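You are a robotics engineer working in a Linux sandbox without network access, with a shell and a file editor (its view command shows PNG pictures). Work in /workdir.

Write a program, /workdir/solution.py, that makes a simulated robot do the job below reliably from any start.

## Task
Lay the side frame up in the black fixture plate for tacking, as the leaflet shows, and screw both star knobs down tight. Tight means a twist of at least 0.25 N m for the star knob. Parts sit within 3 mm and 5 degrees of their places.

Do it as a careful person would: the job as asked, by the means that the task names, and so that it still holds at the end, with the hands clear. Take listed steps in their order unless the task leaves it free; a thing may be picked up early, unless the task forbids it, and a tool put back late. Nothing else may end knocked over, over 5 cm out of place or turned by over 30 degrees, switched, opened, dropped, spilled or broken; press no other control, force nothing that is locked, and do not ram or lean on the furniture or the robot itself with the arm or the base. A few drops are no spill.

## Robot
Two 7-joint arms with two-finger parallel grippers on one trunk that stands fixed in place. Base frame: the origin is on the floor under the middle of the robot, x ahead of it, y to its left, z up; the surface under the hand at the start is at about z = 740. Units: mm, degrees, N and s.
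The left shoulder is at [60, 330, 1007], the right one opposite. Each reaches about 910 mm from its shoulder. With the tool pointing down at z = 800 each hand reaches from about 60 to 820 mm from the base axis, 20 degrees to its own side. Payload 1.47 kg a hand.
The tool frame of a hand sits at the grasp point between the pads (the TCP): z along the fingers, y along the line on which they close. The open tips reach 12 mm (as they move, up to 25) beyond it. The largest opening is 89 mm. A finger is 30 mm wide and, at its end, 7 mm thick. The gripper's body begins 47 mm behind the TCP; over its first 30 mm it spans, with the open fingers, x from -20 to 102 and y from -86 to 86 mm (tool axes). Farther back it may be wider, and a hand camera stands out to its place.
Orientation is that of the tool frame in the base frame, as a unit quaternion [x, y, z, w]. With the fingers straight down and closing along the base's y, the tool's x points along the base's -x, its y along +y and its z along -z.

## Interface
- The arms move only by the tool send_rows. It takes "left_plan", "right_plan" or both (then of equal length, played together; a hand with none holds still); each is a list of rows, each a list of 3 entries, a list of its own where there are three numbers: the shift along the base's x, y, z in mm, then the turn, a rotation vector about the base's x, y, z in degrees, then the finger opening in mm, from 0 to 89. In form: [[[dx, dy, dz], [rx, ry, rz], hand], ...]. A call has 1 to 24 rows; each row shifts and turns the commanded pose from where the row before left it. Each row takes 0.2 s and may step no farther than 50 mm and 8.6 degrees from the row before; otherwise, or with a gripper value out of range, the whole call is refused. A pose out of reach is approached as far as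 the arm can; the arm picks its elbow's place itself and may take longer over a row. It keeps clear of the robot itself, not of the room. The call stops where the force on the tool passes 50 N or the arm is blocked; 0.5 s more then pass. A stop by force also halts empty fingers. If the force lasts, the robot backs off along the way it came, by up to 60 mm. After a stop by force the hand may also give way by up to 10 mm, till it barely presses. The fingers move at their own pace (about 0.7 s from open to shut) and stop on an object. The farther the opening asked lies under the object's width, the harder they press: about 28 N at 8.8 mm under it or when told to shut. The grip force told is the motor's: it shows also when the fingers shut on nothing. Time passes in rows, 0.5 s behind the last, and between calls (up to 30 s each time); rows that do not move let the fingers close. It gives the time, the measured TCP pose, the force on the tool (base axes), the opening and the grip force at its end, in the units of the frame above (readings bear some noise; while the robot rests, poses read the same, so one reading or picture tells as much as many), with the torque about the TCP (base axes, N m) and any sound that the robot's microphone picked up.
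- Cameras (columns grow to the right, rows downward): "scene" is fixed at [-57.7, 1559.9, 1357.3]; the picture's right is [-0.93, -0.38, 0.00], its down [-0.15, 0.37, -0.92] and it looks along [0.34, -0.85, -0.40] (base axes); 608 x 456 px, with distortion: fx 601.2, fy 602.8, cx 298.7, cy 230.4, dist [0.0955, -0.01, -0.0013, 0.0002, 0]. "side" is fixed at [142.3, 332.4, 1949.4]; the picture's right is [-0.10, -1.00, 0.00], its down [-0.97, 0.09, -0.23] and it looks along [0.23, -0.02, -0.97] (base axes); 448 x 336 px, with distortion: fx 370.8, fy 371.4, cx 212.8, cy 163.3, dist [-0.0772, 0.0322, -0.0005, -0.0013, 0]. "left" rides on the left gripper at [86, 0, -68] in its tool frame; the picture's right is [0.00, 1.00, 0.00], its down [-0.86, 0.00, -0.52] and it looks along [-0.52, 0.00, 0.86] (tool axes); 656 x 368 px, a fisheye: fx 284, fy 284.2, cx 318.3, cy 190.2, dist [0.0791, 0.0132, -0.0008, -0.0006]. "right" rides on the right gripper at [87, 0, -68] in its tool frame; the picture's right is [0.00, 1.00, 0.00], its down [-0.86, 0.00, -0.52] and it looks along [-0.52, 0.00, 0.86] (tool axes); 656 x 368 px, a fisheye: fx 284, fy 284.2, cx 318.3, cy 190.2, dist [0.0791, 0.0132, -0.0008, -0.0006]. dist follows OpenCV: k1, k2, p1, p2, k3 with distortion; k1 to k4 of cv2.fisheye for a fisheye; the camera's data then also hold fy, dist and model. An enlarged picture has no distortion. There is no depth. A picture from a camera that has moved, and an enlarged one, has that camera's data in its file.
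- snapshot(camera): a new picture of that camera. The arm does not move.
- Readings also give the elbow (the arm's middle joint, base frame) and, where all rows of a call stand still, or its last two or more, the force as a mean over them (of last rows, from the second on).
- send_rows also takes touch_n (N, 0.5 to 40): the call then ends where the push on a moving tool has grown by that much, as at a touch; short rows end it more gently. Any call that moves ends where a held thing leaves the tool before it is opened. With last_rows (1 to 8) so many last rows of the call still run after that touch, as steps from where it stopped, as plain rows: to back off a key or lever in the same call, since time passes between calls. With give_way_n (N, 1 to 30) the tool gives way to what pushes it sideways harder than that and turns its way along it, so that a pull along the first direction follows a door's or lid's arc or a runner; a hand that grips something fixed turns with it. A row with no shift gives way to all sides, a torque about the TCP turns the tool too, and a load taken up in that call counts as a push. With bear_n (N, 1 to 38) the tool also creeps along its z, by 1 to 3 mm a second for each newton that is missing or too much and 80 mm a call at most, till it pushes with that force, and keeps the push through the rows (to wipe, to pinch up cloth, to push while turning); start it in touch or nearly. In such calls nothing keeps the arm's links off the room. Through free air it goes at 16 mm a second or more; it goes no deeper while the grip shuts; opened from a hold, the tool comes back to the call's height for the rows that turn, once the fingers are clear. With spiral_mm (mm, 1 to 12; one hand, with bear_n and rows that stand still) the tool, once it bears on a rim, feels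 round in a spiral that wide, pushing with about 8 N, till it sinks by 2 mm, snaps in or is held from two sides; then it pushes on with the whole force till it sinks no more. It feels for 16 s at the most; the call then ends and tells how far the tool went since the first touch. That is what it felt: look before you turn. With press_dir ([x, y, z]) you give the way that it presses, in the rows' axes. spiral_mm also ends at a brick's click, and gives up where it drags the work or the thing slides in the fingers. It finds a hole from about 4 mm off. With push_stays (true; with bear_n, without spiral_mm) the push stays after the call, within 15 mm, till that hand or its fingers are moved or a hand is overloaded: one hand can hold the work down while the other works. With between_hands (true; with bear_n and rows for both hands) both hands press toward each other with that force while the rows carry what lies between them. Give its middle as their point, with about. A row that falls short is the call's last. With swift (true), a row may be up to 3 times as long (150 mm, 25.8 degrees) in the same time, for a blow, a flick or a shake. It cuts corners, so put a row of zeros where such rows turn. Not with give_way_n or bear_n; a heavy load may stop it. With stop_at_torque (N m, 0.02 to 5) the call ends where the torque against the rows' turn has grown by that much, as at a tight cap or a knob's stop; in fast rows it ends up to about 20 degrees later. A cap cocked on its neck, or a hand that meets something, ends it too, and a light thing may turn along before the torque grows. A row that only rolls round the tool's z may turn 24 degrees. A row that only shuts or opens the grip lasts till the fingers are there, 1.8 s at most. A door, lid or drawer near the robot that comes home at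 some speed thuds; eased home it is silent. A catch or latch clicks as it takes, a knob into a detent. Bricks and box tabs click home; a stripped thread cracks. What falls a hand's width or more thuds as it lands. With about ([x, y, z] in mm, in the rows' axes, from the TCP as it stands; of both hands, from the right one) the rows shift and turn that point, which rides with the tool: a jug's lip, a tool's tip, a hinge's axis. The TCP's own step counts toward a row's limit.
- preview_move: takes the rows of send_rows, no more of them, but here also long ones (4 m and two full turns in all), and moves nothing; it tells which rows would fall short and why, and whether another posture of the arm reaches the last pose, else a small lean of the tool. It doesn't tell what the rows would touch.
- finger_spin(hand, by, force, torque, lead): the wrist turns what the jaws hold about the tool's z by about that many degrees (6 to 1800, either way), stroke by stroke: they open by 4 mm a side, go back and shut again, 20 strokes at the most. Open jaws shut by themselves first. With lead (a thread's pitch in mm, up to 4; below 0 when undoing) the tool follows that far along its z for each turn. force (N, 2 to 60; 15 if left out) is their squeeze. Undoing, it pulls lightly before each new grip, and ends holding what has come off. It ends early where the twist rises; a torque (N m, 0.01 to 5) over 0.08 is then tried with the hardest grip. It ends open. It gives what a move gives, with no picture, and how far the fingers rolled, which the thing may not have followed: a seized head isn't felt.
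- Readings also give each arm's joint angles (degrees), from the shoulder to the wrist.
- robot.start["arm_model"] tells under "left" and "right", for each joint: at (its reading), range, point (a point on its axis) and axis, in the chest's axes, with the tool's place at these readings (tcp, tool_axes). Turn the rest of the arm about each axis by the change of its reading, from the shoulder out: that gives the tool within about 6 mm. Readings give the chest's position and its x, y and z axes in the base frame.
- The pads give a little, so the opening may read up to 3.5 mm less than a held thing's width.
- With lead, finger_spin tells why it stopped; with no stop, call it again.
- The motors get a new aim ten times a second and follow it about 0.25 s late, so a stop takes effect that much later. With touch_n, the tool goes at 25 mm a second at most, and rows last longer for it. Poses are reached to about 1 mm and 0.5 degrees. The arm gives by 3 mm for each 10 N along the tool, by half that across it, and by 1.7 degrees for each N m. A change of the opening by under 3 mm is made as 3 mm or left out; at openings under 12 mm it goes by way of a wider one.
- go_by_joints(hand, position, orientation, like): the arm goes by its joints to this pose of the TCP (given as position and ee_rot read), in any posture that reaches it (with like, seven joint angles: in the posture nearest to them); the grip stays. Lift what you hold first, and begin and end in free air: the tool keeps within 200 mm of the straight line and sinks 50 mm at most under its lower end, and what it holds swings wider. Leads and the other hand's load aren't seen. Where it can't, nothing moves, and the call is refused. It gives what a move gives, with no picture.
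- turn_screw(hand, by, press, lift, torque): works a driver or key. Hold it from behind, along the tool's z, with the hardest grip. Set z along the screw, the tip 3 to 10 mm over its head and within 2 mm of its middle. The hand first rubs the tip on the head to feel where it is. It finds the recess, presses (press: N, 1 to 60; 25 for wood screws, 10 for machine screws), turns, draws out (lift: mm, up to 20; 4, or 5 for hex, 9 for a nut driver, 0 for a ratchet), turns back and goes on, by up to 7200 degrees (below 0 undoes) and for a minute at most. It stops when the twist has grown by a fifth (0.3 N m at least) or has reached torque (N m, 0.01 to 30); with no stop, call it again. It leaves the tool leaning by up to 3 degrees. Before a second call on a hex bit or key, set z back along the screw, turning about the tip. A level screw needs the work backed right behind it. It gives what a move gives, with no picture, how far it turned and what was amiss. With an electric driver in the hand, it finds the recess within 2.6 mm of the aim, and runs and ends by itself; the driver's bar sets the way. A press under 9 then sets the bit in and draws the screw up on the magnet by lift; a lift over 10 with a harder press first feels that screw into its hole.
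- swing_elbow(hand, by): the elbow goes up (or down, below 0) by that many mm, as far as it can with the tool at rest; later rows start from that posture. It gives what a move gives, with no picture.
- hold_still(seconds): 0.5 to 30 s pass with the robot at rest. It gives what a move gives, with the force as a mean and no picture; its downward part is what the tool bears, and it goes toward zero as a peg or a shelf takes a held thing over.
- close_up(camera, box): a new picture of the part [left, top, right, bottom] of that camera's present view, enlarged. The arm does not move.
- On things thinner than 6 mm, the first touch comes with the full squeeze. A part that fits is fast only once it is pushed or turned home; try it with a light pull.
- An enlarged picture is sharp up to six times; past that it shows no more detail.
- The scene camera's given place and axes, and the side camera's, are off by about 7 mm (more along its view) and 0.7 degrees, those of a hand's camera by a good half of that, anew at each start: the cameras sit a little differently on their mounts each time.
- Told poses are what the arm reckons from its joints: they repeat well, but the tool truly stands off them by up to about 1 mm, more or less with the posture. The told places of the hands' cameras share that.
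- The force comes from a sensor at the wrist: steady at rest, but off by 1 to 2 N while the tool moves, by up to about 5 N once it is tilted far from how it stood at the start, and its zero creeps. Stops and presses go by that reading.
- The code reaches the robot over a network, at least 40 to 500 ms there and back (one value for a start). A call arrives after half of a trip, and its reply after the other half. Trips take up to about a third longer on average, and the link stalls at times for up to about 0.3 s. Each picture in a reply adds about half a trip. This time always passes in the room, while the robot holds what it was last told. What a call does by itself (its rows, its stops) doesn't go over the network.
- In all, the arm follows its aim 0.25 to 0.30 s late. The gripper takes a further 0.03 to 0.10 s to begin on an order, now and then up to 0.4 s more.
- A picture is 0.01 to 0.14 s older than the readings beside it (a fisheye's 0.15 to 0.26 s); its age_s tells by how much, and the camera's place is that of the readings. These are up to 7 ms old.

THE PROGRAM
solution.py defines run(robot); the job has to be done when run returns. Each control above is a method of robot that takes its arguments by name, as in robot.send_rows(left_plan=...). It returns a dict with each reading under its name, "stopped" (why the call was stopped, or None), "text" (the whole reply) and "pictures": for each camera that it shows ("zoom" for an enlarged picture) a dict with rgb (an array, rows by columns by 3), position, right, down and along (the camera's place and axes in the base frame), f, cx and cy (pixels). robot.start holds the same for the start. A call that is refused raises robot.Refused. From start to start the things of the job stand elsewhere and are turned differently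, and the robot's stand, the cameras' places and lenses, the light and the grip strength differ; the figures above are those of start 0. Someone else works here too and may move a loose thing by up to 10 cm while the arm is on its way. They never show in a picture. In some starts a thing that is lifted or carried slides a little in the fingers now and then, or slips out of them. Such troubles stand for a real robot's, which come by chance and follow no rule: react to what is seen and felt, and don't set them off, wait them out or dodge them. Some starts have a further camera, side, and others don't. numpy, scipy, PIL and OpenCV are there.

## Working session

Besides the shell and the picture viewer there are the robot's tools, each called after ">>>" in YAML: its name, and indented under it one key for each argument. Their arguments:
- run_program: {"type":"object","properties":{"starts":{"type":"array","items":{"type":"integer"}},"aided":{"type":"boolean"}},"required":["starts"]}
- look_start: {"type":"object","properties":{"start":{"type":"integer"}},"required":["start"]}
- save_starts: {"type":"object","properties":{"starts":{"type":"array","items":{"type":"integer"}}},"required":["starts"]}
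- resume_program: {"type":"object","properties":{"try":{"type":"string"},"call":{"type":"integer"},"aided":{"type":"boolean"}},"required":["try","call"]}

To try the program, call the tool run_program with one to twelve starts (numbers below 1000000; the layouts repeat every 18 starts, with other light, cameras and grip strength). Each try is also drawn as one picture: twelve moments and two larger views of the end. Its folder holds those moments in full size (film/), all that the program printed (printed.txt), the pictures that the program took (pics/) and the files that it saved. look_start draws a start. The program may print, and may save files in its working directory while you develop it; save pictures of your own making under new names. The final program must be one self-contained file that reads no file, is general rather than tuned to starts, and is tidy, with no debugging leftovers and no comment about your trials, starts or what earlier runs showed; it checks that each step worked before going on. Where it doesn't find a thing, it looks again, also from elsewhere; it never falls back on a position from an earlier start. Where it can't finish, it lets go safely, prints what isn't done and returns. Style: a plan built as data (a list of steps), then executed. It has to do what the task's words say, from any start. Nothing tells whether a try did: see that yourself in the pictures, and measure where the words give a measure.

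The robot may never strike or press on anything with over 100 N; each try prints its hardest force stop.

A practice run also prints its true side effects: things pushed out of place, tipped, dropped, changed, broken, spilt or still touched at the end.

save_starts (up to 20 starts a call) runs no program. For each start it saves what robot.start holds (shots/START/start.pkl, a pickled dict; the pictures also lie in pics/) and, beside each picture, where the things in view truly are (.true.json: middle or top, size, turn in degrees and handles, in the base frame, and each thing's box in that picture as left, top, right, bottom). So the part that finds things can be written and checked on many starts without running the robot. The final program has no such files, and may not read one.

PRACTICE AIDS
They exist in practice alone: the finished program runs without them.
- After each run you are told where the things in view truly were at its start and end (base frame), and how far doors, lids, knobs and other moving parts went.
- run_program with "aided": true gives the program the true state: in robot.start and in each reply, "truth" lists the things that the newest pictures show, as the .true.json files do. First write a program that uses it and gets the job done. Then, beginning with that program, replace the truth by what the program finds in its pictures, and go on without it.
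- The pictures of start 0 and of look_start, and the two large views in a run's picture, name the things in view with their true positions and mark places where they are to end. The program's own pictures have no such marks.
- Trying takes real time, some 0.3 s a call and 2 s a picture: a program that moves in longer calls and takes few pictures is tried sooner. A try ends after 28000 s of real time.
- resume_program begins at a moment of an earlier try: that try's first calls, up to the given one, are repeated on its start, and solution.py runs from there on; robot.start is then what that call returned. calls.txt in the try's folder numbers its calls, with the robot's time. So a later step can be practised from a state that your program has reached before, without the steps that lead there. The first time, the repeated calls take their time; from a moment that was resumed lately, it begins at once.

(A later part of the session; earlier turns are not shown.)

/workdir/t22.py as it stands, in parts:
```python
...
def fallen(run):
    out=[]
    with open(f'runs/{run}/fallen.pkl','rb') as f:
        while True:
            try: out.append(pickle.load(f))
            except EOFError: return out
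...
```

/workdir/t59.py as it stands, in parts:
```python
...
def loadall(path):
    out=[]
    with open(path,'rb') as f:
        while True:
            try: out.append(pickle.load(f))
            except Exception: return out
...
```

```bash
cd /workdir && cat src/h_plan.py src/e_hand.py
```

```text
# ---------------------------------------------------------------- the plan

@dataclass(eq=False)
class Part:
    """How a kind of part is taken where it stands flat."""
    shape: Shape
    width: float           # between the pads
    spots: list            # (cost, x, y, height of the fingertips, yaw of the tool) in its own frame
    tilts: tuple
    entry: float = 0.0     # how far above its place it first meets the pin, stud or hole
    gives: tuple = ()      # (cost, yaw, roll): turns that the shutting fingers may give it
    slack: float = 0.0     # how much farther than other parts it can slide down between the pads
    push: float = 6.0      # the force with which it is tried on its place

    @cached_property
    def grips(self):
        """(cost, the tool's pose in the part's frame, the part's pose when it is set down); the first is wanted."""
        grips, back = [], frame(z=15 - fingertip(self.width))
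        for (cost, x, y, low, yaw), tilt in product(self.spots, self.tilts):
            z = low + 15 * (np.cos(np.radians(tilt)) + abs(np.sin(np.radians(tilt))))
            grips.append((cost + abs(tilt) / 3 + 3 * (tilt < 0), pointing_down(x, y, z, yaw, tilt) @ back, np.eye(4)))
        return grips

    def reaches(self, grip):
        """The poses from which the shutting fingers bring the part into this grip, each with a cost."""
        tip = frame(*apply(grip, [0, 0, fingertip(self.width)]), heading(grip))
        for cost, yaw, roll in ((0, 0, 0), *self.gives):
            lift = (self.width / 2 + 10) * abs(np.sin(np.radians(roll)))
            yield cost, frame(z=lift, yaw=yaw) @ tip @ frame(roll=roll) @ inverse(tip) @ grip


@dataclass(eq=False)
class Pinch(Part):
    """How a part is taken where it lies tipped; a spot is (cost, x, y, z, yaw, roll) between the pads."""
    tilts: tuple = tuple(range(-170, 180, 10))
    leans: tuple = (0, 20, 40)     # how far from upright it may be set down
    depths: tuple = (12, 7, 3)     # how far the fingertips reach beyond the spot
    sides: tuple = (0, 10, -10)    # how far the pads' middle lies beside it

    @cached_property
    def grips(self):
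        grips, tip, hand = [], fingertip(self.width), hand_cloud(self.width, self.width + 6)
        for (cost, *spot, yaw, roll), tilt, depth, side in product(self.spots, self.tilts, self.depths, self.sides):
            grip = frame(*spot, yaw, roll=roll) @ DOWN @ frame(pitch=tilt) @ frame(side, 0, depth - tip)
            x, y, z = apply(inverse(grip), self.shape.points).T
            cost += max(self.depths) - depth + abs(side) / 2
            if np.any((abs(x) < 17) & (z < tip + 1) & (abs(y) > self.width / 2 + 2.5) | (abs(x) < 115) & (z < -42)):
                continue
            slant = np.degrees(np.arccos(np.clip(-grip[2, 2], -1, 1)))
            for left in self.leans:
                rest = nudge(np.r_[0, 0, 0, left * unit(np.cross(UP, grip[:3, 2]))])
                rest = raised(rest, -apply(rest, self.shape.corners)[:, 2].min())
                if abs(slant - left) < 52 and apply(rest @ grip, hand)[:, 2].min() > 1.5:
                    grips.append((cost + abs(slant - left) / 8 + left / 2, grip, rest))
                    break
        return grips


def along(low, *offsets):
    """Spots along a part's x axis; a positive offset leaves its middle on the camera's side."""
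    return [(cost, offset, 0, low, 0) for cost, offset in ((0, 0), *offsets)]


def across(z, reach=0, rolls=(0,), yaws=(0,)):
    """Pinches across a part's x axis, up to reach from its middle."""
    return [(abs(x) / 3, x, 0, z, yaw, roll) for x, yaw, roll in product(range(-reach, reach + 1, 20), yaws, rolls)]


ROLLS = ((14, 0, 10), (14, 0, -10))
PINS = Part(PIN, 10, [(0, 0, 0, 38, 0), (3, 0, 0, 47, 0)], (0, 15, -15, 27, -27, 38), 18, slack=18, push=14)
RAILS = Part(RAIL, 40, along(18, (8, 15), (8, -15)), (0, 12, -12, 24), 58, ROLLS)
TUBES = Part(TUBE, 40, along(20, (5, -22), (6, 22), (16, -36)) + [(1, 0, 0, 24, 0)], (0, 12, -12, 24, -24), 40, ROLLS)
GUSSETS = Part(GUSSET, 4, [(abs(y) / 5, 31.9, y, 5.5, yaw) for y in (0, 15, -15) for yaw in (90, -90)],
               (0, 10, -10, 20, -20), 18)
BARS = Part(BAR, 22, along(2.5, (8, 18), (10, -18), (18, 35), (35, 55)), (0, 10, -10, 20, -20, 30, 40), 36, ROLLS)
COLLARS = Part(COLLAR, 25, along(2.5, (4, 7), (4, -7), (12, 10), (12, -10)), (0, 10, -10, 19, -19, -27), 22)
KNOBS = Part(KNOB, 38.3, along(4, (4, 6), (4, -6)), (0, 10, -10, 20, -20, -28), 0,
             ((4, 12, 0), (4, -12, 0), (7, 22, 0), (7, -22, 0)))
HANDLING = {part.shape: part for part in (PINS, RAILS, TUBES, GUSSETS, BARS, COLLARS, KNOBS)}

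SIDEWAYS = (90, -90)
PINCHES = [Pinch(PIN, 22, across(22), leans=(0, 97)),
           Pinch(PIN, 10, [(z / 8, 0, 0, z, 0, 0) for z in (35, 45, 55, 70)], leans=(0, 97)),
           Pinch(PIN, 12, [(10, 0, 0, 8, 0, 0)], leans=(97,)),
           Pinch(RAIL, 40, across(20, 40), depths=(4, -2, -8), sides=(0,)),
           Pinch(RAIL, 40, across(20, 20, SIDEWAYS), (0,), leans=(39,), depths=(4, -2, -8), sides=(0,)),
           Pinch(RAIL, 40, across(20, 40, SIDEWAYS), leans=(90,), depths=(4, -2), sides=(0,)),
           Pinch(TUBE, 40, across(20, 40, (0, 90)), depths=(4, -2, -8), sides=(0,)),
           Pinch(GUSSET, 4, [(abs(y) / 5, 31.9, y, 18, yaw, 0) for y in (0, 20, -20) for yaw in SIDEWAYS]),
           Pinch(BAR, 22, across(7, 60), depths=(8, 4, 1), sides=(0,)),
           Pinch(BAR, 14, across(7, 20, SIDEWAYS), (0,), leans=(45,), depths=(0, -4), sides=(0,)),
           Pinch(BAR, 14, across(7, 40, SIDEWAYS), leans=(90,), depths=(4, -4), sides=(0,)),
           Pinch(COLLAR, 25, across(6)),
           Pinch(COLLAR, 12, across(6, rolls=SIDEWAYS), (0,), leans=(50,), depths=(0, -5), sides=(0,)),
           Pinch(KNOB, 40, across(17, yaws=(0, 30)), leans=(0, 15, 48, 90))]


@dataclass(eq=False)
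class Step:
    """A part goes to its place in the plate's frame; a knob is then screwed down by travel."""
    part: Part
    place: np.ndarray
    travel: float = 0.0

    def __str__(self):
        return f"{self.part.shape.name} ({self.place[0, 3]:.0f}, {self.place[1, 3]:.0f})"


PLAN = ([Step(PINS, frame(80 * x, 140 * y, 7)) for x, y in CORNERS]
        + [Step(RAILS, frame(x, 0, 33, 90)) for x in (80, -80)]
        + [Step(TUBES, frame(0, y, 33)) for y in SEATS]
        + [Step(GUSSETS, frame(80 * x, 140 * y, 73, np.degrees(np.arctan2(-y, -x)))) for x, y in CORNERS]
        + [Step(BARS, frame(0, y, 73)) for y in STUDS]
        + [Step(COLLARS, frame(0, y, 87)) for y in STUDS]
        + [Step(KNOBS, frame(0, y, 109), travel=10) for y in STUDS])
# The gussets can still swing on their pins, so they are looked over once more at the end.
LOOK_OVER = [step for step in PLAN if step.part is GUSSETS]
# Large parts are looked for first, so that their ends and corners are not taken for small ones.
STOCK = {part: sum(step.part is part for step in PLAN) for part in (RAILS, TUBES, GUSSETS, BARS, COLLARS, KNOBS, PINS)}


# ---------------------------------------------------------------- ways to take and lay a part

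CROWDING = {-1: np.inf, 0: 40, 1.5: 14, 3: 5, 6: 1.5, 9: 0, 21: 0}  # the cost of a margin round the fingers
AWKWARD = 22  # the cost from which a detour may pay
DETOUR = 14
DRAG = 120


@dataclass
class Move:
    """One way to take a thing and bring it to a seat."""
    cost: float
    hand: Hand
    thing: Thing
    part: Part                # None if the thing is not gripped, but dragged
    reach: np.ndarray         # the tool's pose in the thing's frame, as it lies
    grip: np.ndarray          # the same, once it is held
    opening: float
    seat: np.ndarray          # the thing's pose when it is let go; for a mere pick, relative to what it stands on
    release: float = 0.0
    step: Step = None         # the step that it completes, unless it only sets the thing aside


def cheapest(moves):
    return min(filter(None, moves), key=lambda move: move.cost, default=None)


def cost_of(move):
    return move.cost if move else np.inf


def finger_room(part, tool, relief):
    """The cost of opening and shutting the fingers at this pose, and the opening to use."""
    return min((extra + CROWDING[relief.room(apply(tool, hand_cloud(part.width, part.width + play)))],
                part.width + play) for extra, play in ((0, 11), (4, 6)))


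def alike(shape, pose):
    """All the poses in which the thing would look the same."""
    return [pose @ frame(yaw=yaw) for yaw in np.arange(0, 360, shape.period or 15)]


def backed_off(tool):
    """The pose just above the tool's from which it can come down without moving across the pads."""
    way = UP - tool[2, 1] * tool[:3, 1]
    return frame(*25 * way / way[2]) @ tool


def way_out(tool):
    """The poses by which a finger comes out from under a leaning part, while the other one tips that over."""
    level = frame(*-16 * unit(tool[:2, 2])) @ tool
    return [level, level @ frame(z=-20)] if abs(tool[2, 1]) > 0.3 else []


def can_work_at(hand, tool, relief):
    """Whether the hand reaches this pose, can leave it, and can open wide above it."""
    lift = relief.lift(apply(tool, hand_cloud(Hand.WIDE)))
    return (lift < 130 < hand.chain.headroom(tool)
            and all(hand.chain.solve(pose) is not None for pose in [tool] + way_out(tool)))


def picks(hand, thing, relief, centred=False):
    """The ways for this hand to take the thing, the cheapest first."""
    shape, moves = thing.shape, []
    parts = [part for part in PINCHES if part.shape is shape] if thing.tipped else [HANDLING[shape]]
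    grips = [(part, cost + extra, reach, grip, rest) for part in parts for cost, grip, rest in part.grips
             for extra, reach in part.reaches(grip)
             if not (centred and lean(grip) + apart(grip, np.eye(4)) > 1)]
    for (part, cost, reach, grip, rest), turn in product(grips, alike(shape, np.eye(4))):
        tool = thing.pose @ turn @ reach
        if tool[2, 2] < -0.52 and abs(tool[2, 1]) < 0.45 and hand.chain.headroom(tool) > 130:
            crowding, opening = finger_room(part, tool, relief)
            cost += crowding + abs(hand.chain.roll_for(tool)) / 100
            cost += thing.tipped * (lean(tool) / 8 + 30 * abs(tool[2, 1]))
            cost += DETOUR * sum(distance(tool, snag) < 35 for snag in hand.snags)
            moves.append(Move(cost, hand, thing, part, turn @ reach, grip, opening, rest))
    return (move for move in sorted(moves, key=cost_of)
            if move.cost < np.inf and can_work_at(hand, thing.pose @ move.reach, relief))


def best_move(hand, thing, places, relief, step=None):
    """The cheapest way for this hand to bring the thing to one of the places, or None."""
    to_screw, chain, best = bool(step and step.travel), hand.chain, None
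    for pick in islice(picks(hand, thing, relief, to_screw), 400):
        if pick.cost >= cost_of(best):
            break
        roll = 130 * chain.sense if to_screw else chain.roll_for(thing.pose @ pick.reach)
        for place in places:
            seat = place @ pick.seat
            tool = seat @ pick.grip
            cost = pick.cost + abs(chain.roll_for(tool) - roll) / (10 if to_screw else 150)
            cost += 0 if step else apart(seat, thing.pose) / 100
            if lean(seat) > 60:  # a part that stays tipped is best taken up again if it points across the arm
                cost += 30 * abs(seat[:2, 2] @ unit(seat[:2, 3] - chain.shoulder[:2]))
            if cost < cost_of(best) and chain.headroom(tool) > 130:
                crowding, release = finger_room(pick.part, tool, relief)
                if cost + crowding < cost_of(best) and can_work_at(hand, tool, relief):
                    best = replace(pick, cost=cost + crowding, seat=seat, release=release, step=step)
    return best


def drags(hand, thing, relief, opening=6):
    """Ways to slide the thing off with the fingertips on top of it, the shortest first."""
    body, (x, y, _) = apply(thing.pose, thing.shape.points), apply(thing.pose, thing.shape.middle)
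    z = body[np.argsort(np.linalg.norm(body[:, :2] - [x, y], axis=1))[:16], 2].max()

    def is_free(tool):
        return relief.room(apply(tool, hand_cloud(opening))) >= 0

    tools = [pointing_down(x, y, z, yaw, tilt) @ frame(15 * np.sign(tilt), 0, -fingertip(opening))
             for tilt, yaw in product((0, 15, -15, 30, -30), range(0, 360, 15))]
    tools = [tool for tool in tools if is_free(tool) and can_work_at(hand, tool, relief)]
    for length, way in product((30, 55, 90, 140), range(0, 360, 15)):
        shifts = [frame(*far * frame(yaw=way)[:2, 0]) for far in range(5, length + 1, 5)]
        seat = shifts[-1] @ thing.pose
        if within(relief.outline, seat[:3, 3]) > 50 and all(
                np.all(relief.height(apply(shift, body)) < body[:, 2] + 3) for shift in shifts):
            for tool in sorted(tools, key=lambda tool: abs(wrap(heading(tool) - way, 180)) + lean(tool)):
                if all(is_free(shift @ tool) for shift in shifts) and can_work_at(hand, shifts[-1] @ tool, relief):
                    reach = inverse(thing.pose) @ tool
                    yield Move(DRAG + length / 10, hand, thing, None, reach, reach, opening, seat)
                    break


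# ---------------------------------------------------------------- hands

def cloud(solids):
    """Points on the bounding boxes of the solids."""
    points = []
    for solid in solids:
        low, high = solid.min(axis=0), solid.max(axis=0)
        counts = np.clip(np.ceil((high - low) / 5), 1, 10).astype(int)
        shares = np.indices(counts + 1).reshape(3, -1).T / counts
        points.append(low + (high - low) * shares[(shares % 1 == 0).any(axis=1)])
    return np.vstack(points)


@lru_cache(maxsize=None)
def hand_cloud(*openings):
    return np.unique(np.vstack([cloud(gripper(opening)) for opening in openings]), axis=0)


class Relief:
    """The heights of the things on the bench, widened by several margins."""
    chart = Chart([-100, -900], [1200, 1200])
    margins = np.array([0, 1.5, 3, 6, 9, 21])

    def __init__(self, things, outline):
        self.outline, heights = outline, np.full(self.chart.size, BENCH, np.float32)
        for solid in sorted((solid for thing in things for solid in thing.solids), key=lambda solid: solid[:, 2].max()):
            self.chart.paint(heights, solid, solid[:, 2].max())
        sizes = (2 * self.margins / self.chart.step + 1).astype(int)
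        self.layers = np.dstack([cv2.dilate(heights, cv2.getStructuringElement(cv2.MORPH_ELLIPSE, (size, size)))
                                 for size in sizes])
        self.cores = cv2.erode(heights, np.ones((5, 5), np.uint8))

    def cells(self, points):
        cells = np.clip(np.round(self.chart.cells(points)).astype(int), 0, np.subtract(self.chart.size, 1))
        return cells[..., 0], cells[..., 1]

    def height(self, points):
        """The height of what is surely under each point."""
        return self.cores[self.cells(points)]

    def depths(self, points):
        return (self.layers[self.cells(points)] - points[:, 2:]).max(axis=0)

    def room(self, points):
        """The widest margin that the points keep to all sides; below 0 if they touch something."""
        return max(self.margins[self.depths(points) < -0.8], default=-1)

    def lift(self, points):
        """How far the points have to rise to pass everything safely."""
        return self.depths(points)[-1] + 15


class Hand:
    """One arm with its gripper and camera."""
    WIDE = 89.0

    def __init__(self, robot, side):
        self.robot, self.side = robot, side
        self.chain = Chain(robot.start, side)
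        self.mount = np.zeros(6)
        self.opening = self.WIDE
        self.part = self.held = None
        self.snags = []    # the poses at which it has tried to take a part in vain
        self.wary = 0.0    # how much higher it travels, after it has met something unknown
        self.note(robot.start)

    def note(self, reply):
        self.pose = frame(*reply[self.side + "_position"])
        self.pose[:3, :3] = Rotation.from_quat(reply[self.side + "_ee_rot"]).as_matrix()
        self.joints = np.array(reply[self.side + "_joint angles"])
        self.gap, self.force = reply[self.side + "_opening"], np.linalg.norm(reply[self.side + "_wrist_force"])
        self.moment, self.time = np.array(reply[self.side + "_moment"]), reply["t"]
        stopped = reply.get("stopped") or ""
        if self.part and ("left the tool" in stopped or self.gap < self.opening + 1.2):
            name, self.part = self.part.shape.name, None
            raise Lost(f"the {name} slipped out of the fingers", self.pose)
        return stopped

    # ---- moving

    def send(self, poses, **options):
        """One call with a row for each pose; tells why it stopped, if it did."""
        rows = [[(b[:3, 3] - a[:3, 3]).tolist(), turn_of(b @ inverse(a)).tolist(), float(self.opening)]
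                for a, b in zip([self.pose] + poses, poses)]
        try:
            return self.note(self.robot.send_rows(**{self.side + "_plan": rows}, **options))
        except self.robot.Refused as refusal:
            raise Trouble(f"a move of the {self.side} hand was refused: {refusal}") from refusal

    def follow(self, poses, **options):
        """Moves through the poses, taking them up again where a call fell short; tells why it stopped."""
        hitches = 0
        while poses:
            stopped = self.send(poses[:24], **options)
            if stopped:
                return stopped
            misses = [distance(self.pose, pose) for pose in poses[:24]]
            if misses[-1] < 5:
                poses = poses[24:]
            elif self.force > 7:
                return "it bears on something"
            elif hitches < 2:
                hitches, nearest = hitches + 1, int(np.argmin(misses))
                poses = self.line(self.pose, poses[nearest]) + poses[nearest + 1:]
            else:
                raise Trouble(f"the {self.side} hand does not reach")
        return ""

    @staticmethod
    def line(start, goal, step=49.0):
        """Evenly spaced poses from start to goal."""
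        shift, turn = goal[:3, 3] - start[:3, 3], turn_of(goal @ inverse(start))
        count = int(max(np.linalg.norm(shift) / step, np.linalg.norm(turn) / 8.3)) + 1
        return [between(start, goal, share) for share in np.linspace(0, 1, count + 1)[1:]]

    def drive(self, poses):
        """Follows the poses through free air and comes to rest at the last."""
        legs = zip([self.pose] + poses, poses + poses[-1:])
        stopped = self.follow([pose for start, goal in legs for pose in self.line(start, goal)])
        if stopped:
            self.wary += 15
            raise Trouble(f"the {self.side} hand did not get through: {stopped}")

    def move(self, goal, step=30.0):
        self.drive(self.line(self.pose, goal, step))

    def feel(self, goals, force, step=4.0):
        """Moves gently through the goals, till it touches something; tells whether it did."""
        legs = zip([self.pose] + goals, goals)
        return self.follow([pose for start, goal in legs for pose in self.line(start, goal, step)], touch_n=force)

    def settle(self, goal):
        """Creeps sideways till it is in line with the goal; by halves, since small steps overshoot."""
        for _ in range(3):
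            if apart(self.pose, goal) < 0.45:
                break
            self.send([between(self.pose, raised(goal, self.pose[2, 3] - goal[2, 3]), 0.5)])

    def twist(self, angle, shift, step, **options):
        """Turns about the upright through the TCP; tells whether it was stopped."""
        x, y, z = self.pose[:3, 3]
        shares = np.linspace(0, 1, int(np.ceil(abs(angle) / step)) + 1)[1:]
        return bool(self.follow([frame(x, y, z + t * shift, t * angle) @ frame(-x, -y, -z) @ self.pose
                                 for t in shares], **options))

    def body(self):
        """Points on the hand and on what it holds, as far out as that may slide, in the tool's frame."""
        points = hand_cloud(round(self.gap))
        if self.part:
            points = np.vstack([points, apply(raised(self.held, self.part.slack), cloud(self.part.shape.solids))])
        return points

    def rise(self, relief):
        """Goes straight up till it is clear of everything."""
        lift = min(relief.lift(apply(self.pose, self.body())) + self.wary, self.chain.headroom(self.pose))
        if lift > 0:
            self.move(raised(self.pose, lift), 15)

    def route(self, goal, relief, pull):
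        """A way round the shoulder with its cost, or None.

        An empty hand stays high. A part is carried low, slowly and away from the bench's edges.
        """
        poses, body = self.chain.arc(self.pose, goal, self.joints[6], pull, 30 if self.part else 46), self.body()
        needs = np.array([relief.lift(apply(pose, body)) for pose in poses])
        rooms = np.array([self.chain.headroom(pose) for pose in poses])
        heights = np.array([pose[2, 3] for pose in poses])
        if np.any((np.maximum(needs, 0) > rooms)[1:]) or needs.max() > 280:
            return None
        needs += self.wary
        if self.part:
            floors, count = heights + needs, np.arange(len(poses))
            floors[[0, -1]] = np.maximum(floors, heights)[[0, -1]]
            floors = np.max(floors - 25 * np.maximum(np.abs(count - count[:, None]) - 1, 0), axis=1)
            risk = 3 * np.mean([max(0, 80 - within(relief.outline, pose[:3, 3])) for pose in poses])
        else:
            floors, risk = np.maximum(heights, np.max((heights + needs)[needs > 0], initial=BENCH)), 0
        lifts = np.minimum(floors - heights, np.maximum(rooms, 0))
        return floors.mean() + risk + abs(pull) / 4, [raised(pose, lift) for pose, lift in zip(poses, lifts)]

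    def travel(self, goal, relief):
        """Goes up as far as the way needs, round the shoulder, and down to the goal."""
        routes = [self.route(goal, relief, pull) for pull in (0, 60, -60, 130, -130, 200)]
        if not any(routes):
            raise Trouble(f"the {self.side} hand has no free way")
        _, poses = min(filter(None, routes), key=lambda route: route[0])
        up = self.line(self.pose, poses[0], 30) + poses[:1] if poses[0][2, 3] > self.pose[2, 3] + 1 else []
        down = poses[-1:] + self.line(poses[-1], goal, 30) if poses[-1][2, 3] > goal[2, 3] + 1 else []
        self.drive(up + poses[1:] + down)

    def straighten(self, relief):
        """Brings a drifting elbow back up, where the hand has room for it."""
        joints = self.chain.solve(self.pose)
        if joints is None or abs(self.joints[2]) < 15:
            return
        sweep = [self.chain.forward(self.joints + t * (joints - self.joints))[0] for t in (0.25, 0.5, 0.75)]
        if all(relief.lift(apply(pose, self.body())) < 0 for pose in sweep):
            orientation = Rotation.from_matrix(self.pose[:3, :3]).as_quat()
            with suppress(self.robot.Refused):
                self.note(self.robot.go_by_joints(hand=self.side, position=self.pose[:3, 3].tolist(),
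                                                  orientation=orientation.tolist(), like=joints.tolist()))
            self.send([self.pose])

    def park(self, relief):
        side = self.chain.sense
        self.travel(pointing_down(300, 640 * side, 1070, 130 * side), relief)

    # ---- looking

    def viewpoints(self, point, away, yaw, tilt, relief):
        """Poses from which the camera looks at the point, those nearest to this yaw first."""
        bearing, radius = self.chain.polar(point)
        for shift, turn in product((0, 50, 100, 160), sorted(range(-180, 180, 20), key=abs)):
            aim = self.chain.around(bearing, radius + shift * np.sign(500 - radius))
            pose = pointing_down(*aim, point[2], yaw + turn, tilt)
            pose = pose @ frame(pitch=-31) @ frame(z=-away) @ frame(pitch=31) @ inverse(EYE)
            if (self.chain.headroom(pose) > 60 and self.chain.solve(pose) is not None
                    and relief.lift(apply(pose, hand_cloud(self.WIDE))) < 0):
                yield pose

    def look_at(self, point, away, relief, yaw, tilt=31.0):
        for goal in islice(self.viewpoints(np.array(point), away, yaw, tilt, relief), 0, 9, 3):
            with suppress(Trouble):
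                self.travel(goal, relief)
                self.straighten(relief)
                return self.look()
        raise Trouble(f"the {self.side} hand cannot look there")

    def look(self):
        if not self.part and self.opening != self.WIDE:
            self.set_fingers(self.WIDE)
        picture = self.robot.close_up(camera=self.side, box=[144, 0, 512, 368])["pictures"]["zoom"]
        return View(picture, self.pose, self.gap, self.mount)

    # ---- holding

    def set_fingers(self, opening):
        self.opening = opening
        self.send([self.pose])

    def shut_on(self, part):
        self.set_fingers(max(0, part.width - 12))
        if not part.width - 4.5 < self.gap < part.width + 4.5:
            raise Lost(f"the fingers did not shut on the {part.shape.name}", self.pose)

    def grasp(self, part, goal, grip):
        """Shuts the fingers on the part; they centre it between them."""
        self.shut_on(part)
        x, _, z = apply(inverse(self.pose), goal[:3, 3])
        self.part, self.held = part, frame(x, 0, z) @ inverse(grip)

    def weigh(self, tare):
        """Lifts the held part a little, and puts it back if it hangs far to one side."""
        start, part = self.pose, self.part
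        self.move(raised(start, 10), 10)
        if abs((self.moment - tare) @ start[:3, 1]) > 0.15:
            self.feel([start], 6)
            self.release(part.width + 11)
            raise Lost(f"the {part.shape.name} was not gripped at its middle", start)

    def release(self, opening):
        self.part = None
        self.set_fingers(opening)

    def holding_at(self, pose):
        """The tool's pose that brings the held part to this pose."""
        return pose @ inverse(self.held)

    def height_over(self, seat):
        return (self.pose @ self.held)[2, 3] - seat[2, 3]

    def is_caught(self):
        """Tells by a light push to the side whether the held part stands in a hole."""
        start = raised(self.pose, 3)
        self.move(start)
        touched = self.feel([start @ frame(y=11)], 4, 1)
        self.feel([start], 10, 1)
        return bool(touched)

    def lower(self, seat):
        """Lowers the held part till it bears; tells whether it has gone onto its pin or into its hole.

        A part with slack may have slid so far in the fingers that its height does not tell.
        """
        part = self.part
        self.feel([raised(self.pose, -self.height_over(seat) - 5)], part.push, 2)
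        entered = self.height_over(seat) < 0.7 * part.entry or part.slack > 0 and self.is_caught()
        if entered and self.height_over(seat) > 2:
            self.feel([raised(self.pose, -self.height_over(seat) - 4)], 14, 2)
        return entered

    def feel_round(self):
        """Lets a part that bears on a rim find its hole or its pin."""
        self.send([self.pose] * 4, bear_n=10, spiral_mm=4, press_dir=[0, 0, -1])

    def bearing_side(self):
        """Presses lightly, and tells in which level direction the held part bears."""
        free = self.moment
        self.send([raised(self.pose, -3)] * 3)
        return np.cross(UP, self.moment - free)

    def is_fast(self):
        """Tells by a light pull whether the held part is fast."""
        start = self.pose
        self.feel([raised(start, 10)], 4, 1.5)
        return self.pose[2, 3] < start[2, 3] + 1.5

    def is_tight(self, tare):
        """Turns the held knob on a little, since a stop draws it back, and reads the twist at rest."""
        self.twist(-12, 0, 3, stop_at_torque=1.5)
        return self.moment[2] - tare[2] > TIGHT

    def done(self):
        """Forgets the troubles that it had with the last part."""
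        self.snags, self.wary = [], 0.0

    def screw_down(self, floor, travel):
        """Turns the held knob clockwise, stroke by stroke, till it is tight; the TCP ends about at the floor."""
        knob, tare, turned = self.part, self.moment, 0.0
        top = raised(self.pose, min(0, floor + travel - self.pose[2, 3]))
        for _ in range(25):
            start, room = self.pose, min(240, 160 + self.chain.sense * self.joints[6])
            sweep = knob.shape.period * (room // knob.shape.period)
            height = top[2, 3] - THREAD_PITCH * (turned + sweep) / 360
            sink = np.clip(start[2, 3] - max(height, floor), 0, 2)
            stiff = self.twist(-sweep, -sink, 20 if height > floor + 2 else 10, stop_at_torque=TIGHT + 0.05)
            turned += (heading(start) - heading(self.pose) + 20) % 360 - 20
            if self.part and not self.is_fast():
                raise Trouble(f"the {knob.shape.name} has not caught its thread")
            if stiff and self.is_tight(tare):
                return
            self.release(knob.width + 14)
            room = 160 - self.chain.sense * self.joints[6]
            sink = max(0, self.pose[2, 3] - max(height, floor) - 1)
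            self.twist(knob.shape.period * (room // knob.shape.period), -sink, 22)
            self.settle(frame(*top[:2, 3], self.pose[2, 3], heading(self.pose)) @ DOWN)
            self.shut_on(knob)
        raise Trouble(f"the {knob.shape.name} does not tighten")
```

```bash
cd /workdir && cat src/c_view.py; cat tr.sh seg.sh; nproc
```

```text
# ---------------------------------------------------------------- pictures

EYE = frame(86, 0, -68)
GREEN = np.float32([80, 125, 100])


def fingertip(opening):
    """How far the tips reach beyond the TCP."""
    return np.interp(opening, [0, 20, 40, 60, 75, 89], [24.5, 25.2, 24, 21, 17, 12])


def gripper(opening):
    """The hand as boxes in the tool frame: fingers, links and body, then four that its camera cannot see."""
    tip, half = fingertip(opening), opening / 2
    steps = [(30, 7, 0, 9), (30, 13, 9, 40), (30, 18, 40, 48)]
    steps += [(30 if k < 2 else 16, 18 + (34 - opening / 9) * (k + 1) / 4, 48 + (4 + opening / 21) * k, 90)
              for k in range(4)]
    boxes = [prism(oblong(wide, thick, 0, side * (half + thick / 2)), tip - back, tip - front)
             for side in (1, -1) for wide, thick, front, back in steps]
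    return boxes + [prism(oblong(60, 104, 5), -120, -47),
                    prism(oblong(30, 50, 83), -100, -64), prism(oblong(76, 50, 73), -110, -76),
                    prism(oblong(30, 70, -42), -120, -80), prism(oblong(100, 100), -290, -120)]


def ramp(value, low, high):
    return np.clip((value - low) / (high - low), 0, 1)


def chroma(rgb):
    """The green channel, between the logarithms of red and of blue over it."""
    r, g, b = np.moveaxis(rgb, 2, 0)
    return np.log(r / g), g, np.log(b / g)


def sample(image, pixels):
    pixels = pixels.astype(np.float32)
    return cv2.remap(image, pixels[..., 0], pixels[..., 1], cv2.INTER_LINEAR)


class View:
    """An enlarged picture of a hand camera, with the place that it was taken from."""

    def __init__(self, picture, tool, opening, mount):
        self.rgb = picture["rgb"]
        self.focal, self.centre = picture["f"], np.array([picture["cx"], picture["cy"]])
        self.told = frame(*picture["position"])
        axes = np.transpose([picture["right"], picture["down"], picture["along"]])
        self.told[:3, :3] = Rotation.from_matrix(axes).as_matrix()
        self.tool, self.opening = tool, opening
        self.tone = cv2.GaussianBlur(16 * np.sqrt(np.float32(self.rgb) + 4), (0, 0), 0.8)
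        self.remount(mount)

    def remount(self, mount):
        """Applies the error of the camera's seat on the hand, and masks the hand out."""
        self.pose = self.mounted(mount)
        clear = np.pad(np.ones(np.subtract(self.rgb.shape[:2], 8), np.float32), 4)
        for box in gripper(self.opening)[:-4]:
            self.paint(clear, apply(self.tool, np.c_[box[:, :2], np.maximum(box[:, 2], -70)]), 0)
        self.clear = clear

    def mounted(self, mount):
        eye = self.tool @ EYE
        return eye @ nudge(mount) @ inverse(eye) @ self.told

    def project(self, points, pose=None):
        pose = self.pose if pose is None else pose
        local = (points - pose[:3, 3]) @ pose[:3, :3]
        return local[..., :2] / np.maximum(local[..., 2:], 5) * self.focal + self.centre

    def paint(self, image, points, value):
        cv2.fillConvexPoly(image, cv2.convexHull(self.project(points).astype(np.int32)), value)

    def scale(self, pose):
        """Pixels to the millimetre at this pose."""
        return self.focal / np.linalg.norm(pose[:3, 3] - self.pose[:3, 3])

    def trace(self, edges):
        """The edges' pixels, their normals in the picture, and which of them are in sight."""
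        pixels = self.project(edges[:, 0])
        tangents = unit(self.project(edges[:, 0] + 0.1 * edges[:, 1]) - pixels)
        shown = in_sight(edges, self.pose[:3, 3]) & (sample(self.clear, pixels[None])[0] > 0.9)
        return pixels, tangents[:, ::-1] * [1, -1], shown

    def match(self, edges, reach):
        """The pixels to which the edges snap within reach, their normals, and which were found."""
        pixels, normals, shown = self.trace(edges)
        steps = np.arange(-reach - 1, reach + 1.1, 0.5)
        lines = pixels[:, None] + steps[:, None] * normals[:, None]
        profile = sum(sample(self.tone, lines + k * normals[:, None, ::-1] * [1, -1]) for k in (-1.5, 0, 1.5))
        slope, steps = np.linalg.norm(profile[:, 2:] - profile[:, :-2], axis=2) / 3, steps[1:-1]
        best = np.argmax((slope * np.exp(-0.5 * (steps / reach) ** 2))[:, 1:-1], axis=1) + 1
        before, peak, after = (slope[np.arange(len(best)), best + k] for k in (-1, 0, 1))
        found = shown & (peak >= before) & (peak >= after) & (peak > 5)
        offset = steps[best] + 0.25 * found * (before - after) / np.minimum(before - 2 * peak + after, -1e-6)
        return pixels + offset[:, None] * normals, normals, found

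    def contrast(self, edges, poses):
        """How well the edges lie on the picture's own, for each of many poses."""
        pixels = self.project(apply_each(poses, edges[:, 0]))
        _, normals, shown = self.trace(moved(poses[len(poses) // 2], edges))
        slope = np.linalg.norm(sample(self.tone, pixels + 1.5 * normals)
                               - sample(self.tone, pixels - 1.5 * normals), axis=2)
        return np.sum(slope / (slope + 30) * (sample(self.clear, pixels) > 0.9) * shown, axis=1)

    @cached_property
    def masks(self):
        """Soft masks of the colours, after balancing the picture on the green bench."""
        rgb = cv2.GaussianBlur(np.float32(self.rgb), (0, 0), 0.8) + 6
        glare = ramp(rgb[..., :2].min(axis=2), 235, 255)
        r, g, b = chroma(rgb)
        bench = (r + b < -0.33) & (r < -0.08) & (b < -0.02) & (b > -0.45) & (g > 45)
        if bench.mean() > 0.02:
            tint = GREEN / np.median(rgb[bench], axis=0)
            r, g, b = chroma(rgb * (tint + (tint[1] - tint) * ramp(rgb.min(axis=2, keepdims=True), 215, 250)))
        grey = ramp(r, -0.30, -0.18) * ramp(r, 0.28, 0.18) * ramp(b, -0.40, -0.28) * ramp(b, 0.32, 0.2)
        masks = {"metal": grey * ramp(g, 85, 125),
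                 "red": ramp(r, 0.2, 0.36) * ramp(g * np.exp(r), 40, 60) * ramp(b, -0.5, -0.3),
                 "yellow": ramp(b - 0.3 * glare, -0.35, -0.6) * ramp(r, -0.3, -0.15) * ramp(g, 50, 80),
                 "dark": ramp(g, 85, 60) * ramp(r, -0.28, -0.16) * ramp(r, 0.3, 0.2),
                 "blue": ramp(b, 0.25, 0.45),
                 "green": ramp(r, -0.22, -0.32) * ramp(b, 0.1, -0.02),
                 "lit": ramp(g, 45, 75),
                 "glare": glare}
        return {colour: np.uint8(255 * mask) for colour, mask in masks.items()}

    def mask(self, colour):
        return self.masks[colour] / np.float32(255)


def fit(views, edges, pose, spread):
    """Moves a pose till its edges lie on the pictures' edges; spread tells how far it may shift and turn."""
    spread, free = np.array(spread, float), np.flatnonzero(spread)
    arm = np.linalg.norm(edges[:, 0], axis=1).mean()
    counts = np.minimum(spread * np.repeat([1, np.radians(arm)], 3) * views[0].scale(pose) // 2.5, 9).astype(int)
    grid = np.array(list(product(*(np.arange(-n, n + 1) * s / max(n, 1) for n, s in zip(counts, spread)))))
    score = sum(view.contrast(edges, pose @ nudge(grid)) for view in views)
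    six = grid[np.argmax(score * (1 - 0.03 * np.sum((grid[:, free] / spread[free]) ** 2, axis=1)))]

    def posed(values):
        six[free] = values
        return pose @ nudge(six)

    def misses(values, matches):
        points = apply(posed(values), edges[:, 0])
        return np.concatenate([values / spread[free]] + [
            np.sum((view.project(points) - pixels) * normals, axis=1)[found]
            for view, (pixels, normals, found) in zip(views, matches)])

    values = six[free]
    for reach in (4, 2.5, 2):
        matches = [view.match(moved(posed(values), edges), reach) for view in views]
        values = least_squares(misses, values, args=(matches,), loss="cauchy", f_scale=reach / 4, max_nfev=12).x
    return posed(values)


def support(views, edges, pose):
    """The share of the edges in sight that the pictures bear out, and the share that is in sight."""
    edges = moved(pose, edges)
    shown = np.array([view.trace(edges)[2] for view in views])
    borne = []
    for view in views:
        pixels, _, found = view.match(edges, 3)
        misses = np.linalg.norm(pixels - view.project(edges[:, 0]), axis=1)
        borne.append(found & (misses < max(1.2, 0.65 * view.scale(pose))))
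    return np.sum(borne) / max(shown.sum(), 1), shown.any(axis=0).mean()


def confirm(view, thing, shift):
    """The thing's pose, if the view shows it within shift of where it should be, ends and all; else None."""
    shape = thing.shape
    pose = fit([view], shape.edges, thing.pose, leeway(shape, shift))
    borne, shown = support([view], shape.ends, pose)
    return pose if support([view], shape.edges, pose)[0] > 0.4 and (borne > 0.3 or shown < 0.2) else None


class Chart:
    """A level grid over a part of the bench; rows run along x, columns along y."""

    def __init__(self, low, high, step=1.5):
        self.low, self.step = np.array(low, float), step
        self.size = tuple(np.ceil((high - self.low) / step).astype(int))

    def cells(self, points):
        return (np.asarray(points)[..., :2] - self.low) / self.step

    def paint(self, image, points, value):
        outline = cv2.convexHull(np.round(16 * self.cells(points)[:, ::-1]).astype(np.int32))
        return cv2.fillConvexPoly(image, outline, float(value), cv2.LINE_8, 4)

    def picture(self, views, colour, z):
        """The colour's mask as all views together show it at this height."""
        points = np.dstack([*(np.indices(self.size) * self.step + self.low[:, None, None]), np.full(self.size, z)])
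        total, weight = np.zeros((2, *self.size), np.float32)
        for view in views:
            pixels, eye = view.project(points), view.pose[:3, 3]
            steep = (eye[2] - z) / np.linalg.norm(points - eye, axis=2)
            share = sample(view.clear, pixels) * steep ** 8
            if colour != "metal":
                share *= 1 - 0.95 * sample(view.mask("glare"), pixels)
            total += share * sample(view.mask(colour), pixels)
            weight += share
        return total / np.maximum(weight, 1e-6)


def stencil(shape, yaw, step):
    """Weights that give the mean over the shape's faces less the mean over a band round them."""
    half = np.ceil((np.linalg.norm(np.vstack(shape.faces), axis=1).max() + 8) / step) * step
    chart = Chart([-half] * 2, np.full(2, half + step / 2), step / 3)
    inside = np.zeros(np.add(chart.size, 1), np.float32)
    for face in shape.faces:
        outline = face @ frame(yaw=yaw)[:2, :2].T + step / 3
        inside = np.abs(inside - chart.paint(np.zeros_like(inside), outline, 1))
    outside = cv2.distanceTransform((inside == 0).astype(np.uint8), cv2.DIST_L2, 3) * step / 3
    band = ((outside > 1) & (outside < 6)).astype(np.float32)
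    count = int(round(2 * half / step)) + 1
    weights = cv2.resize(inside / inside.sum() - band / band.sum(), (count, count), interpolation=cv2.INTER_AREA)
    return 2 * weights / np.abs(weights).sum()


def candidates(views, shape, chart, taken=()):
    """Poses on the bench at which the views show the shape's colour in its outline, best first."""
    mask = chart.picture(views, shape.colour, BENCH + shape.level)
    for outline in taken:
        chart.paint(mask, outline, 0)
    turns = wrap(np.arange(0, shape.period, np.degrees(7 / shape.radius)), shape.period) if shape.period > 60 else [0]
    best, best_turn = np.full((2, *chart.size), -1, np.float32)
    for turn in turns:
        score = cv2.filter2D(mask, -1, stencil(shape, turn, chart.step), borderType=cv2.BORDER_CONSTANT)
        best_turn[score > best] = turn
        best = np.maximum(best, score)
    peaks = np.argwhere((best == ndimage.maximum_filter(best, 13)) & (best > 0.3))
    return sorted(((float(best[i, j]), frame(*(chart.low + chart.step * np.array([i, j])), BENCH, best_turn[i, j]))
                   for i, j in peaks), key=lambda peak: -peak[0])


def calibrate(views, plate):
    """The plate's pose, and the error of the camera's seat that makes all views of it agree."""
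    def posed(values):
        return plate @ frame(values[0], values[1], 0, values[2])

    def misses(values, matches):
        points = apply(posed(values), PLATE.edges[:, 0])
        return np.concatenate([values[3:] / [6, 6, 6, 0.6, 0.6, 0.6]] + [
            np.sum((view.project(points, view.mounted(values[3:])) - pixels) * normals, axis=1)[found]
            for view, (pixels, normals, found) in zip(views, matches)])

    values = np.zeros(9)
    for spread, reach in ((16, 8), (12, 6), (6, 4), (3, 3), (1, 2)):
        poses = [fit([view], PLATE.edges, posed(values), [spread, spread, 0, 0, 0, spread / 8]) for view in views]
        poses = [fit([view], PLATE.edges, pose, [2, 2, spread, 0, 0, 0]) for view, pose in zip(views, poses)]
        matches = [view.match(moved(pose, PLATE.edges), reach) for view, pose in zip(views, poses)]
        values = least_squares(misses, values, args=(matches,), loss="cauchy", f_scale=reach / 2.5).x
        for view in views:
            view.remount(values[3:])
    return posed(values), values[3:]


def likeness(view, shape, pose):
    """How much one view shows of the shape's colour inside its outline and not round it."""
    weights = stencil(shape, heading(pose), 1.5)
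    half = 0.75 * (len(weights) - 1)
    chart = Chart(pose[:2, 3] - half, pose[:2, 3] + half + 0.75)
    return np.sum(weights * chart.picture([view], shape.colour, pose[2, 3] + shape.level))


def leeway(shape, shift):
    """The spread for a fit of a thing that lies flat and is known to within shift."""
    turn = 0 if not shape.period else 30 if shape.period == 60 else np.degrees(1.3 * shift / shape.radius)
    return [shift, shift, 0, 0, 0, turn]


def best_views(views, shape, pose):
    """The three views that show most of the thing, and most nearly from above."""
    def worth(view):
        return view.trace(moved(pose, shape.edges))[2].mean() * unit(view.pose[:3, 3] - pose[:3, 3])[2]

    return sorted(views, key=worth)[-3:]


def shows_holes(views, shape, pose):
    return any(np.prod(support([view], hole, fit([view], hole, pose, [6, 4, 0, 0, 0, 0]))) > 0.42
               for view, hole in product(best_views(views, shape, pose), shape.holes))


def examine(views, shape, pose):
    """The pose as the best of the nearest views shows it, and how sure that is (0 to 1)."""
    results = []
    for view in best_views(views, shape, pose):
        fitted = fit([view], shape.edges, pose, leeway(shape, 5))
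        borne, shown = support([view], shape.outline, fitted)
        results.append((borne * min(1, shown / 0.55) * min(1, likeness(view, shape, fitted) / 0.7), fitted))
    return max(results, key=lambda result: result[0])
#!/bin/bash
# tr.sh RUN [from [to]]: events of a run by call number
grep -v '    \. \|VIEW\|\[\] \[\]$\|FIT sight\|LOWER.*True' runs/$1/trace.txt | awk -F'[|\\]]' -v a=${2:-0} -v b=${3:-99999} '$2>=a && $2<=b' | sed 's/  */ /g; s/\[ /[/g; s/ (the readings.*//' | cut -c1-${4:-190}
#!/bin/bash
# seg.sh run from to : trace lines between call numbers
awk -F'[][|]' -v a=$2 -v b=$3 '$3>=a && $3<=b' runs/$1/trace.txt | grep -v "SPY" | sed 's/  */ /g; s/stopped in row//; s/(left hand)://; s/the force on the tool changed.*/TOUCH/; s/the torque grew.*/TORQUE/' | cut -c1-${4:-150}
2
```

```bash
cd /workdir && cat > t60.py <<'EOF'
exec(open('/workdir/t59.py').read().split("if __name__")[0])
import glob, os
for f in sorted(glob.glob('runs/*/fallen.pkl')):
    if os.path.getsize(f) < 100: continue
    L = loadall(f)
    run = f.split('/')[1]
    out=[]
    for k in range(0,len(L)-1,2):
        a,b = L[k],L[k+1]
        best = max(a,b,key=lambda r:r[6])
        out.append(f"{k}:{a[0][:4]}{best[6]:.2f}")
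    print(run, ' '.join(out)[:230])
EOF
python3 t60.py
```

```text
018_start2 0:coll0.71
018_start3 0:star0.56
018_start8 
019_start13 0:guss0.30 2:guss0.31 4:guss0.30 6:guss0.30 8:guss0.33 10:guss0.28 12:guss0.29 14:guss0.29 16:guss0.33 18:guss0.49 20:clam0.59
019_start15 0:pin0.32 2:pin0.24 4:pin0.19 6:pin0.30 8:pin0.24 10:pin0.25 12:pin0.24 14:pin0.23 16:pin0.26 18:pin0.23 20:pin0.19 22:pin0.23 24:pin0.33 26:pin0.50 28:pin0.61 30:cros0.62 32:coll0.40 34:coll0.39 36:coll0.40 38:coll0.39 40:coll0.4
019_start16 0:pin0.38 2:pin0.37 4:pin0.42
019_start17 0:pin0.51 2:pin0.53 4:pin0.23 6:pin0.25 8:pin0.53
021_start49 
021_start50 0:pin0.47
022_start42 0:pin0.52
022_start43 0:star0.35 2:star0.36 4:star0.38 6:star0.38 8:star0.33 10:star0.37 12:star0.35 14:star0.37 16:star0.35
022_start51 0:pin0.51 2:rail0.49 4:rail0.49 6:rail0.49 8:rail0.49 10:rail0.50 12:rail0.49
022_start55 0:pin0.53 2:cros0.63
022_start57 0:guss0.63
022_start62 0:cros0.60
023_start40 0:pin0.35 2:pin0.26 4:pin0.24 6:pin0.29 8:pin0.31 10:pin0.23 12:pin0.26 14:pin0.33 16:pin0.22 18:pin0.26
023_start41 0:pin0.34 2:pin0.19 4:pin0.23 6:pin0.25 8:pin0.24 10:pin0.28 12:pin0.54 14:pin0.53 16:pin0.54 18:pin0.42 20:cros0.39 22:guss0.38 24:clam0.61
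023_start45 0:pin0.36 2:star0.34 4:star0.36 6:star0.34 8:star0.34 10:star0.34 12:star0.34 14:star0.36 16:star0.36 18:star0.34 20:star0.34 22:star0.37 24:star0.33 26:star0.36 28:star0.37 30:star0.36 32:star0.35 34:star0.37
023_start46 0:pin0.36 2:pin0.50 4:pin0.44 6:guss0.45 8:star0.43
023_start47 0:pin0.52 2:pin0.52 4:clam0.64
025_start39 0:cros0.53 2:cros0.42
025_start44 0:clam0.42 2:clam0.62 4:clam0.59 6:clam0.61 8:clam0.59 10:clam0.60 12:clam0.61 14:clam0.60 16:clam0.58 18:clam0.60 20:clam0.59 22:clam0.60 24:clam0.59 26:clam0.61 28:clam0.61 30:clam0.61 32:clam0.61 34:clam0.61
025_start45 0:star0.38 2:star0.38 4:star0.34 6:star0.36 8:star0.35 10:star0.49
025_start48 0:pin0.54 2:star0.37
025_start53 0:cros0.36 2:cros0.19 4:guss0.26 6:pin0.22 8:cros0.20 10:guss0.24 12:pin0.24 14:cros0.23 16:guss0.27 18:pin0.26 20:star0.30 22:cros0.26 24:guss0.25 26:pin0.22 28:cros0.22 30:guss0.26 32:pin0.20 34:cros0.20 36:guss0.27 38:pin0.21 4
028_start111 0:pin0.55 2:pin0.51
029_start113 0:pin0.58 2:pin0.35 4:pin0.43
029_start114 0:pin0.57 2:pin0.40
029_start115 0:star0.49
031_start125 0:pin0.50 2:pin0.53 4:guss0.45 6:rail0.45
041_start232 0:rail0.29 2:rail0.51 4:rail0.41 6:rail0.52 8:rail0.54 10:rail0.47 12:rail0.55 14:rail0.53 16:rail0.53 18:rail0.38 20:rail0.35 22:rail0.53 24:rail0.42
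042_start129 0:rail0.57
042_start130 0:rail0.50 2:rail0.48 4:rail0.44 6:rail0.40 8:rail0.46 10:rail0.45 12:rail0.46 14:rail0.46 16:rail0.43 18:rail0.37 20:rail0.39 22:rail0.39 24:rail0.30 26:guss0.28 28:rail0.37 30:rail0.40 32:rail0.36
042_start131 0:rail0.55 2:rail0.47
042_start132 0:rail0.53 2:rail0.48 4:rail0.42 6:coll0.65
042_start133 0:rail0.57
042_start134 0:rail0.49 2:star0.24 4:star0.30 6:star0.40 8:star0.25 10:star0.38
043_start135 0:rail0.58
043_start136 0:rail0.53 2:rail0.57
043_start138 0:rail0.50 2:rail0.47 4:rail0.47 6:rail0.47 8:rail0.47 10:rail0.47 12:rail0.47 14:rail0.47 16:rail0.47 18:rail0.47 20:rail0.48 22:rail0.46 24:rail0.47
043_start139 0:rail0.49
043_start140 0:rail0.55
044_start145 0:rail0.54
045_start146 0:pin0.58 2:pin0.51 4:cros0.48 6:coll0.35 8:coll0.37 10:coll0.35 12:coll0.33 14:coll0.37 16:coll0.35 18:coll0.36 20:coll0.35 22:coll0.36 24:coll0.32 26:coll0.37 28:coll0.33 30:coll0.36 32:coll0.35 34:coll0.33
045_start147 0:pin0.50 2:pin0.36 4:guss0.56 6:guss0.57 8:guss0.57 10:guss0.56 12:guss0.56 14:guss0.57 16:guss0.57 18:guss0.56 20:guss0.55 22:guss0.56 24:guss0.56 26:guss0.56 28:guss0.56 30:pin0.20 32:pin0.21 34:pin0.25 36:pin0.25 38:pin0.22 40
045_start148 0:rail0.48 2:coll0.65
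045_start149 0:rail0.26 2:rail0.29 4:rail0.31 6:rail0.32 8:rail0.29 10:rail0.33 12:rail0.26 14:rail0.27 16:rail0.34 18:rail0.28 20:rail0.27 22:rail0.35 24:clam0.58
045_start150 0:cros0.62
045_start151 0:pin0.49
046_start146 0:coll0.35 2:coll0.35 4:coll0.35 6:coll0.35 8:coll0.40 10:coll0.35 12:coll0.34 14:coll0.34 16:coll0.35 18:coll0.34 20:coll0.35 22:coll0.35
```

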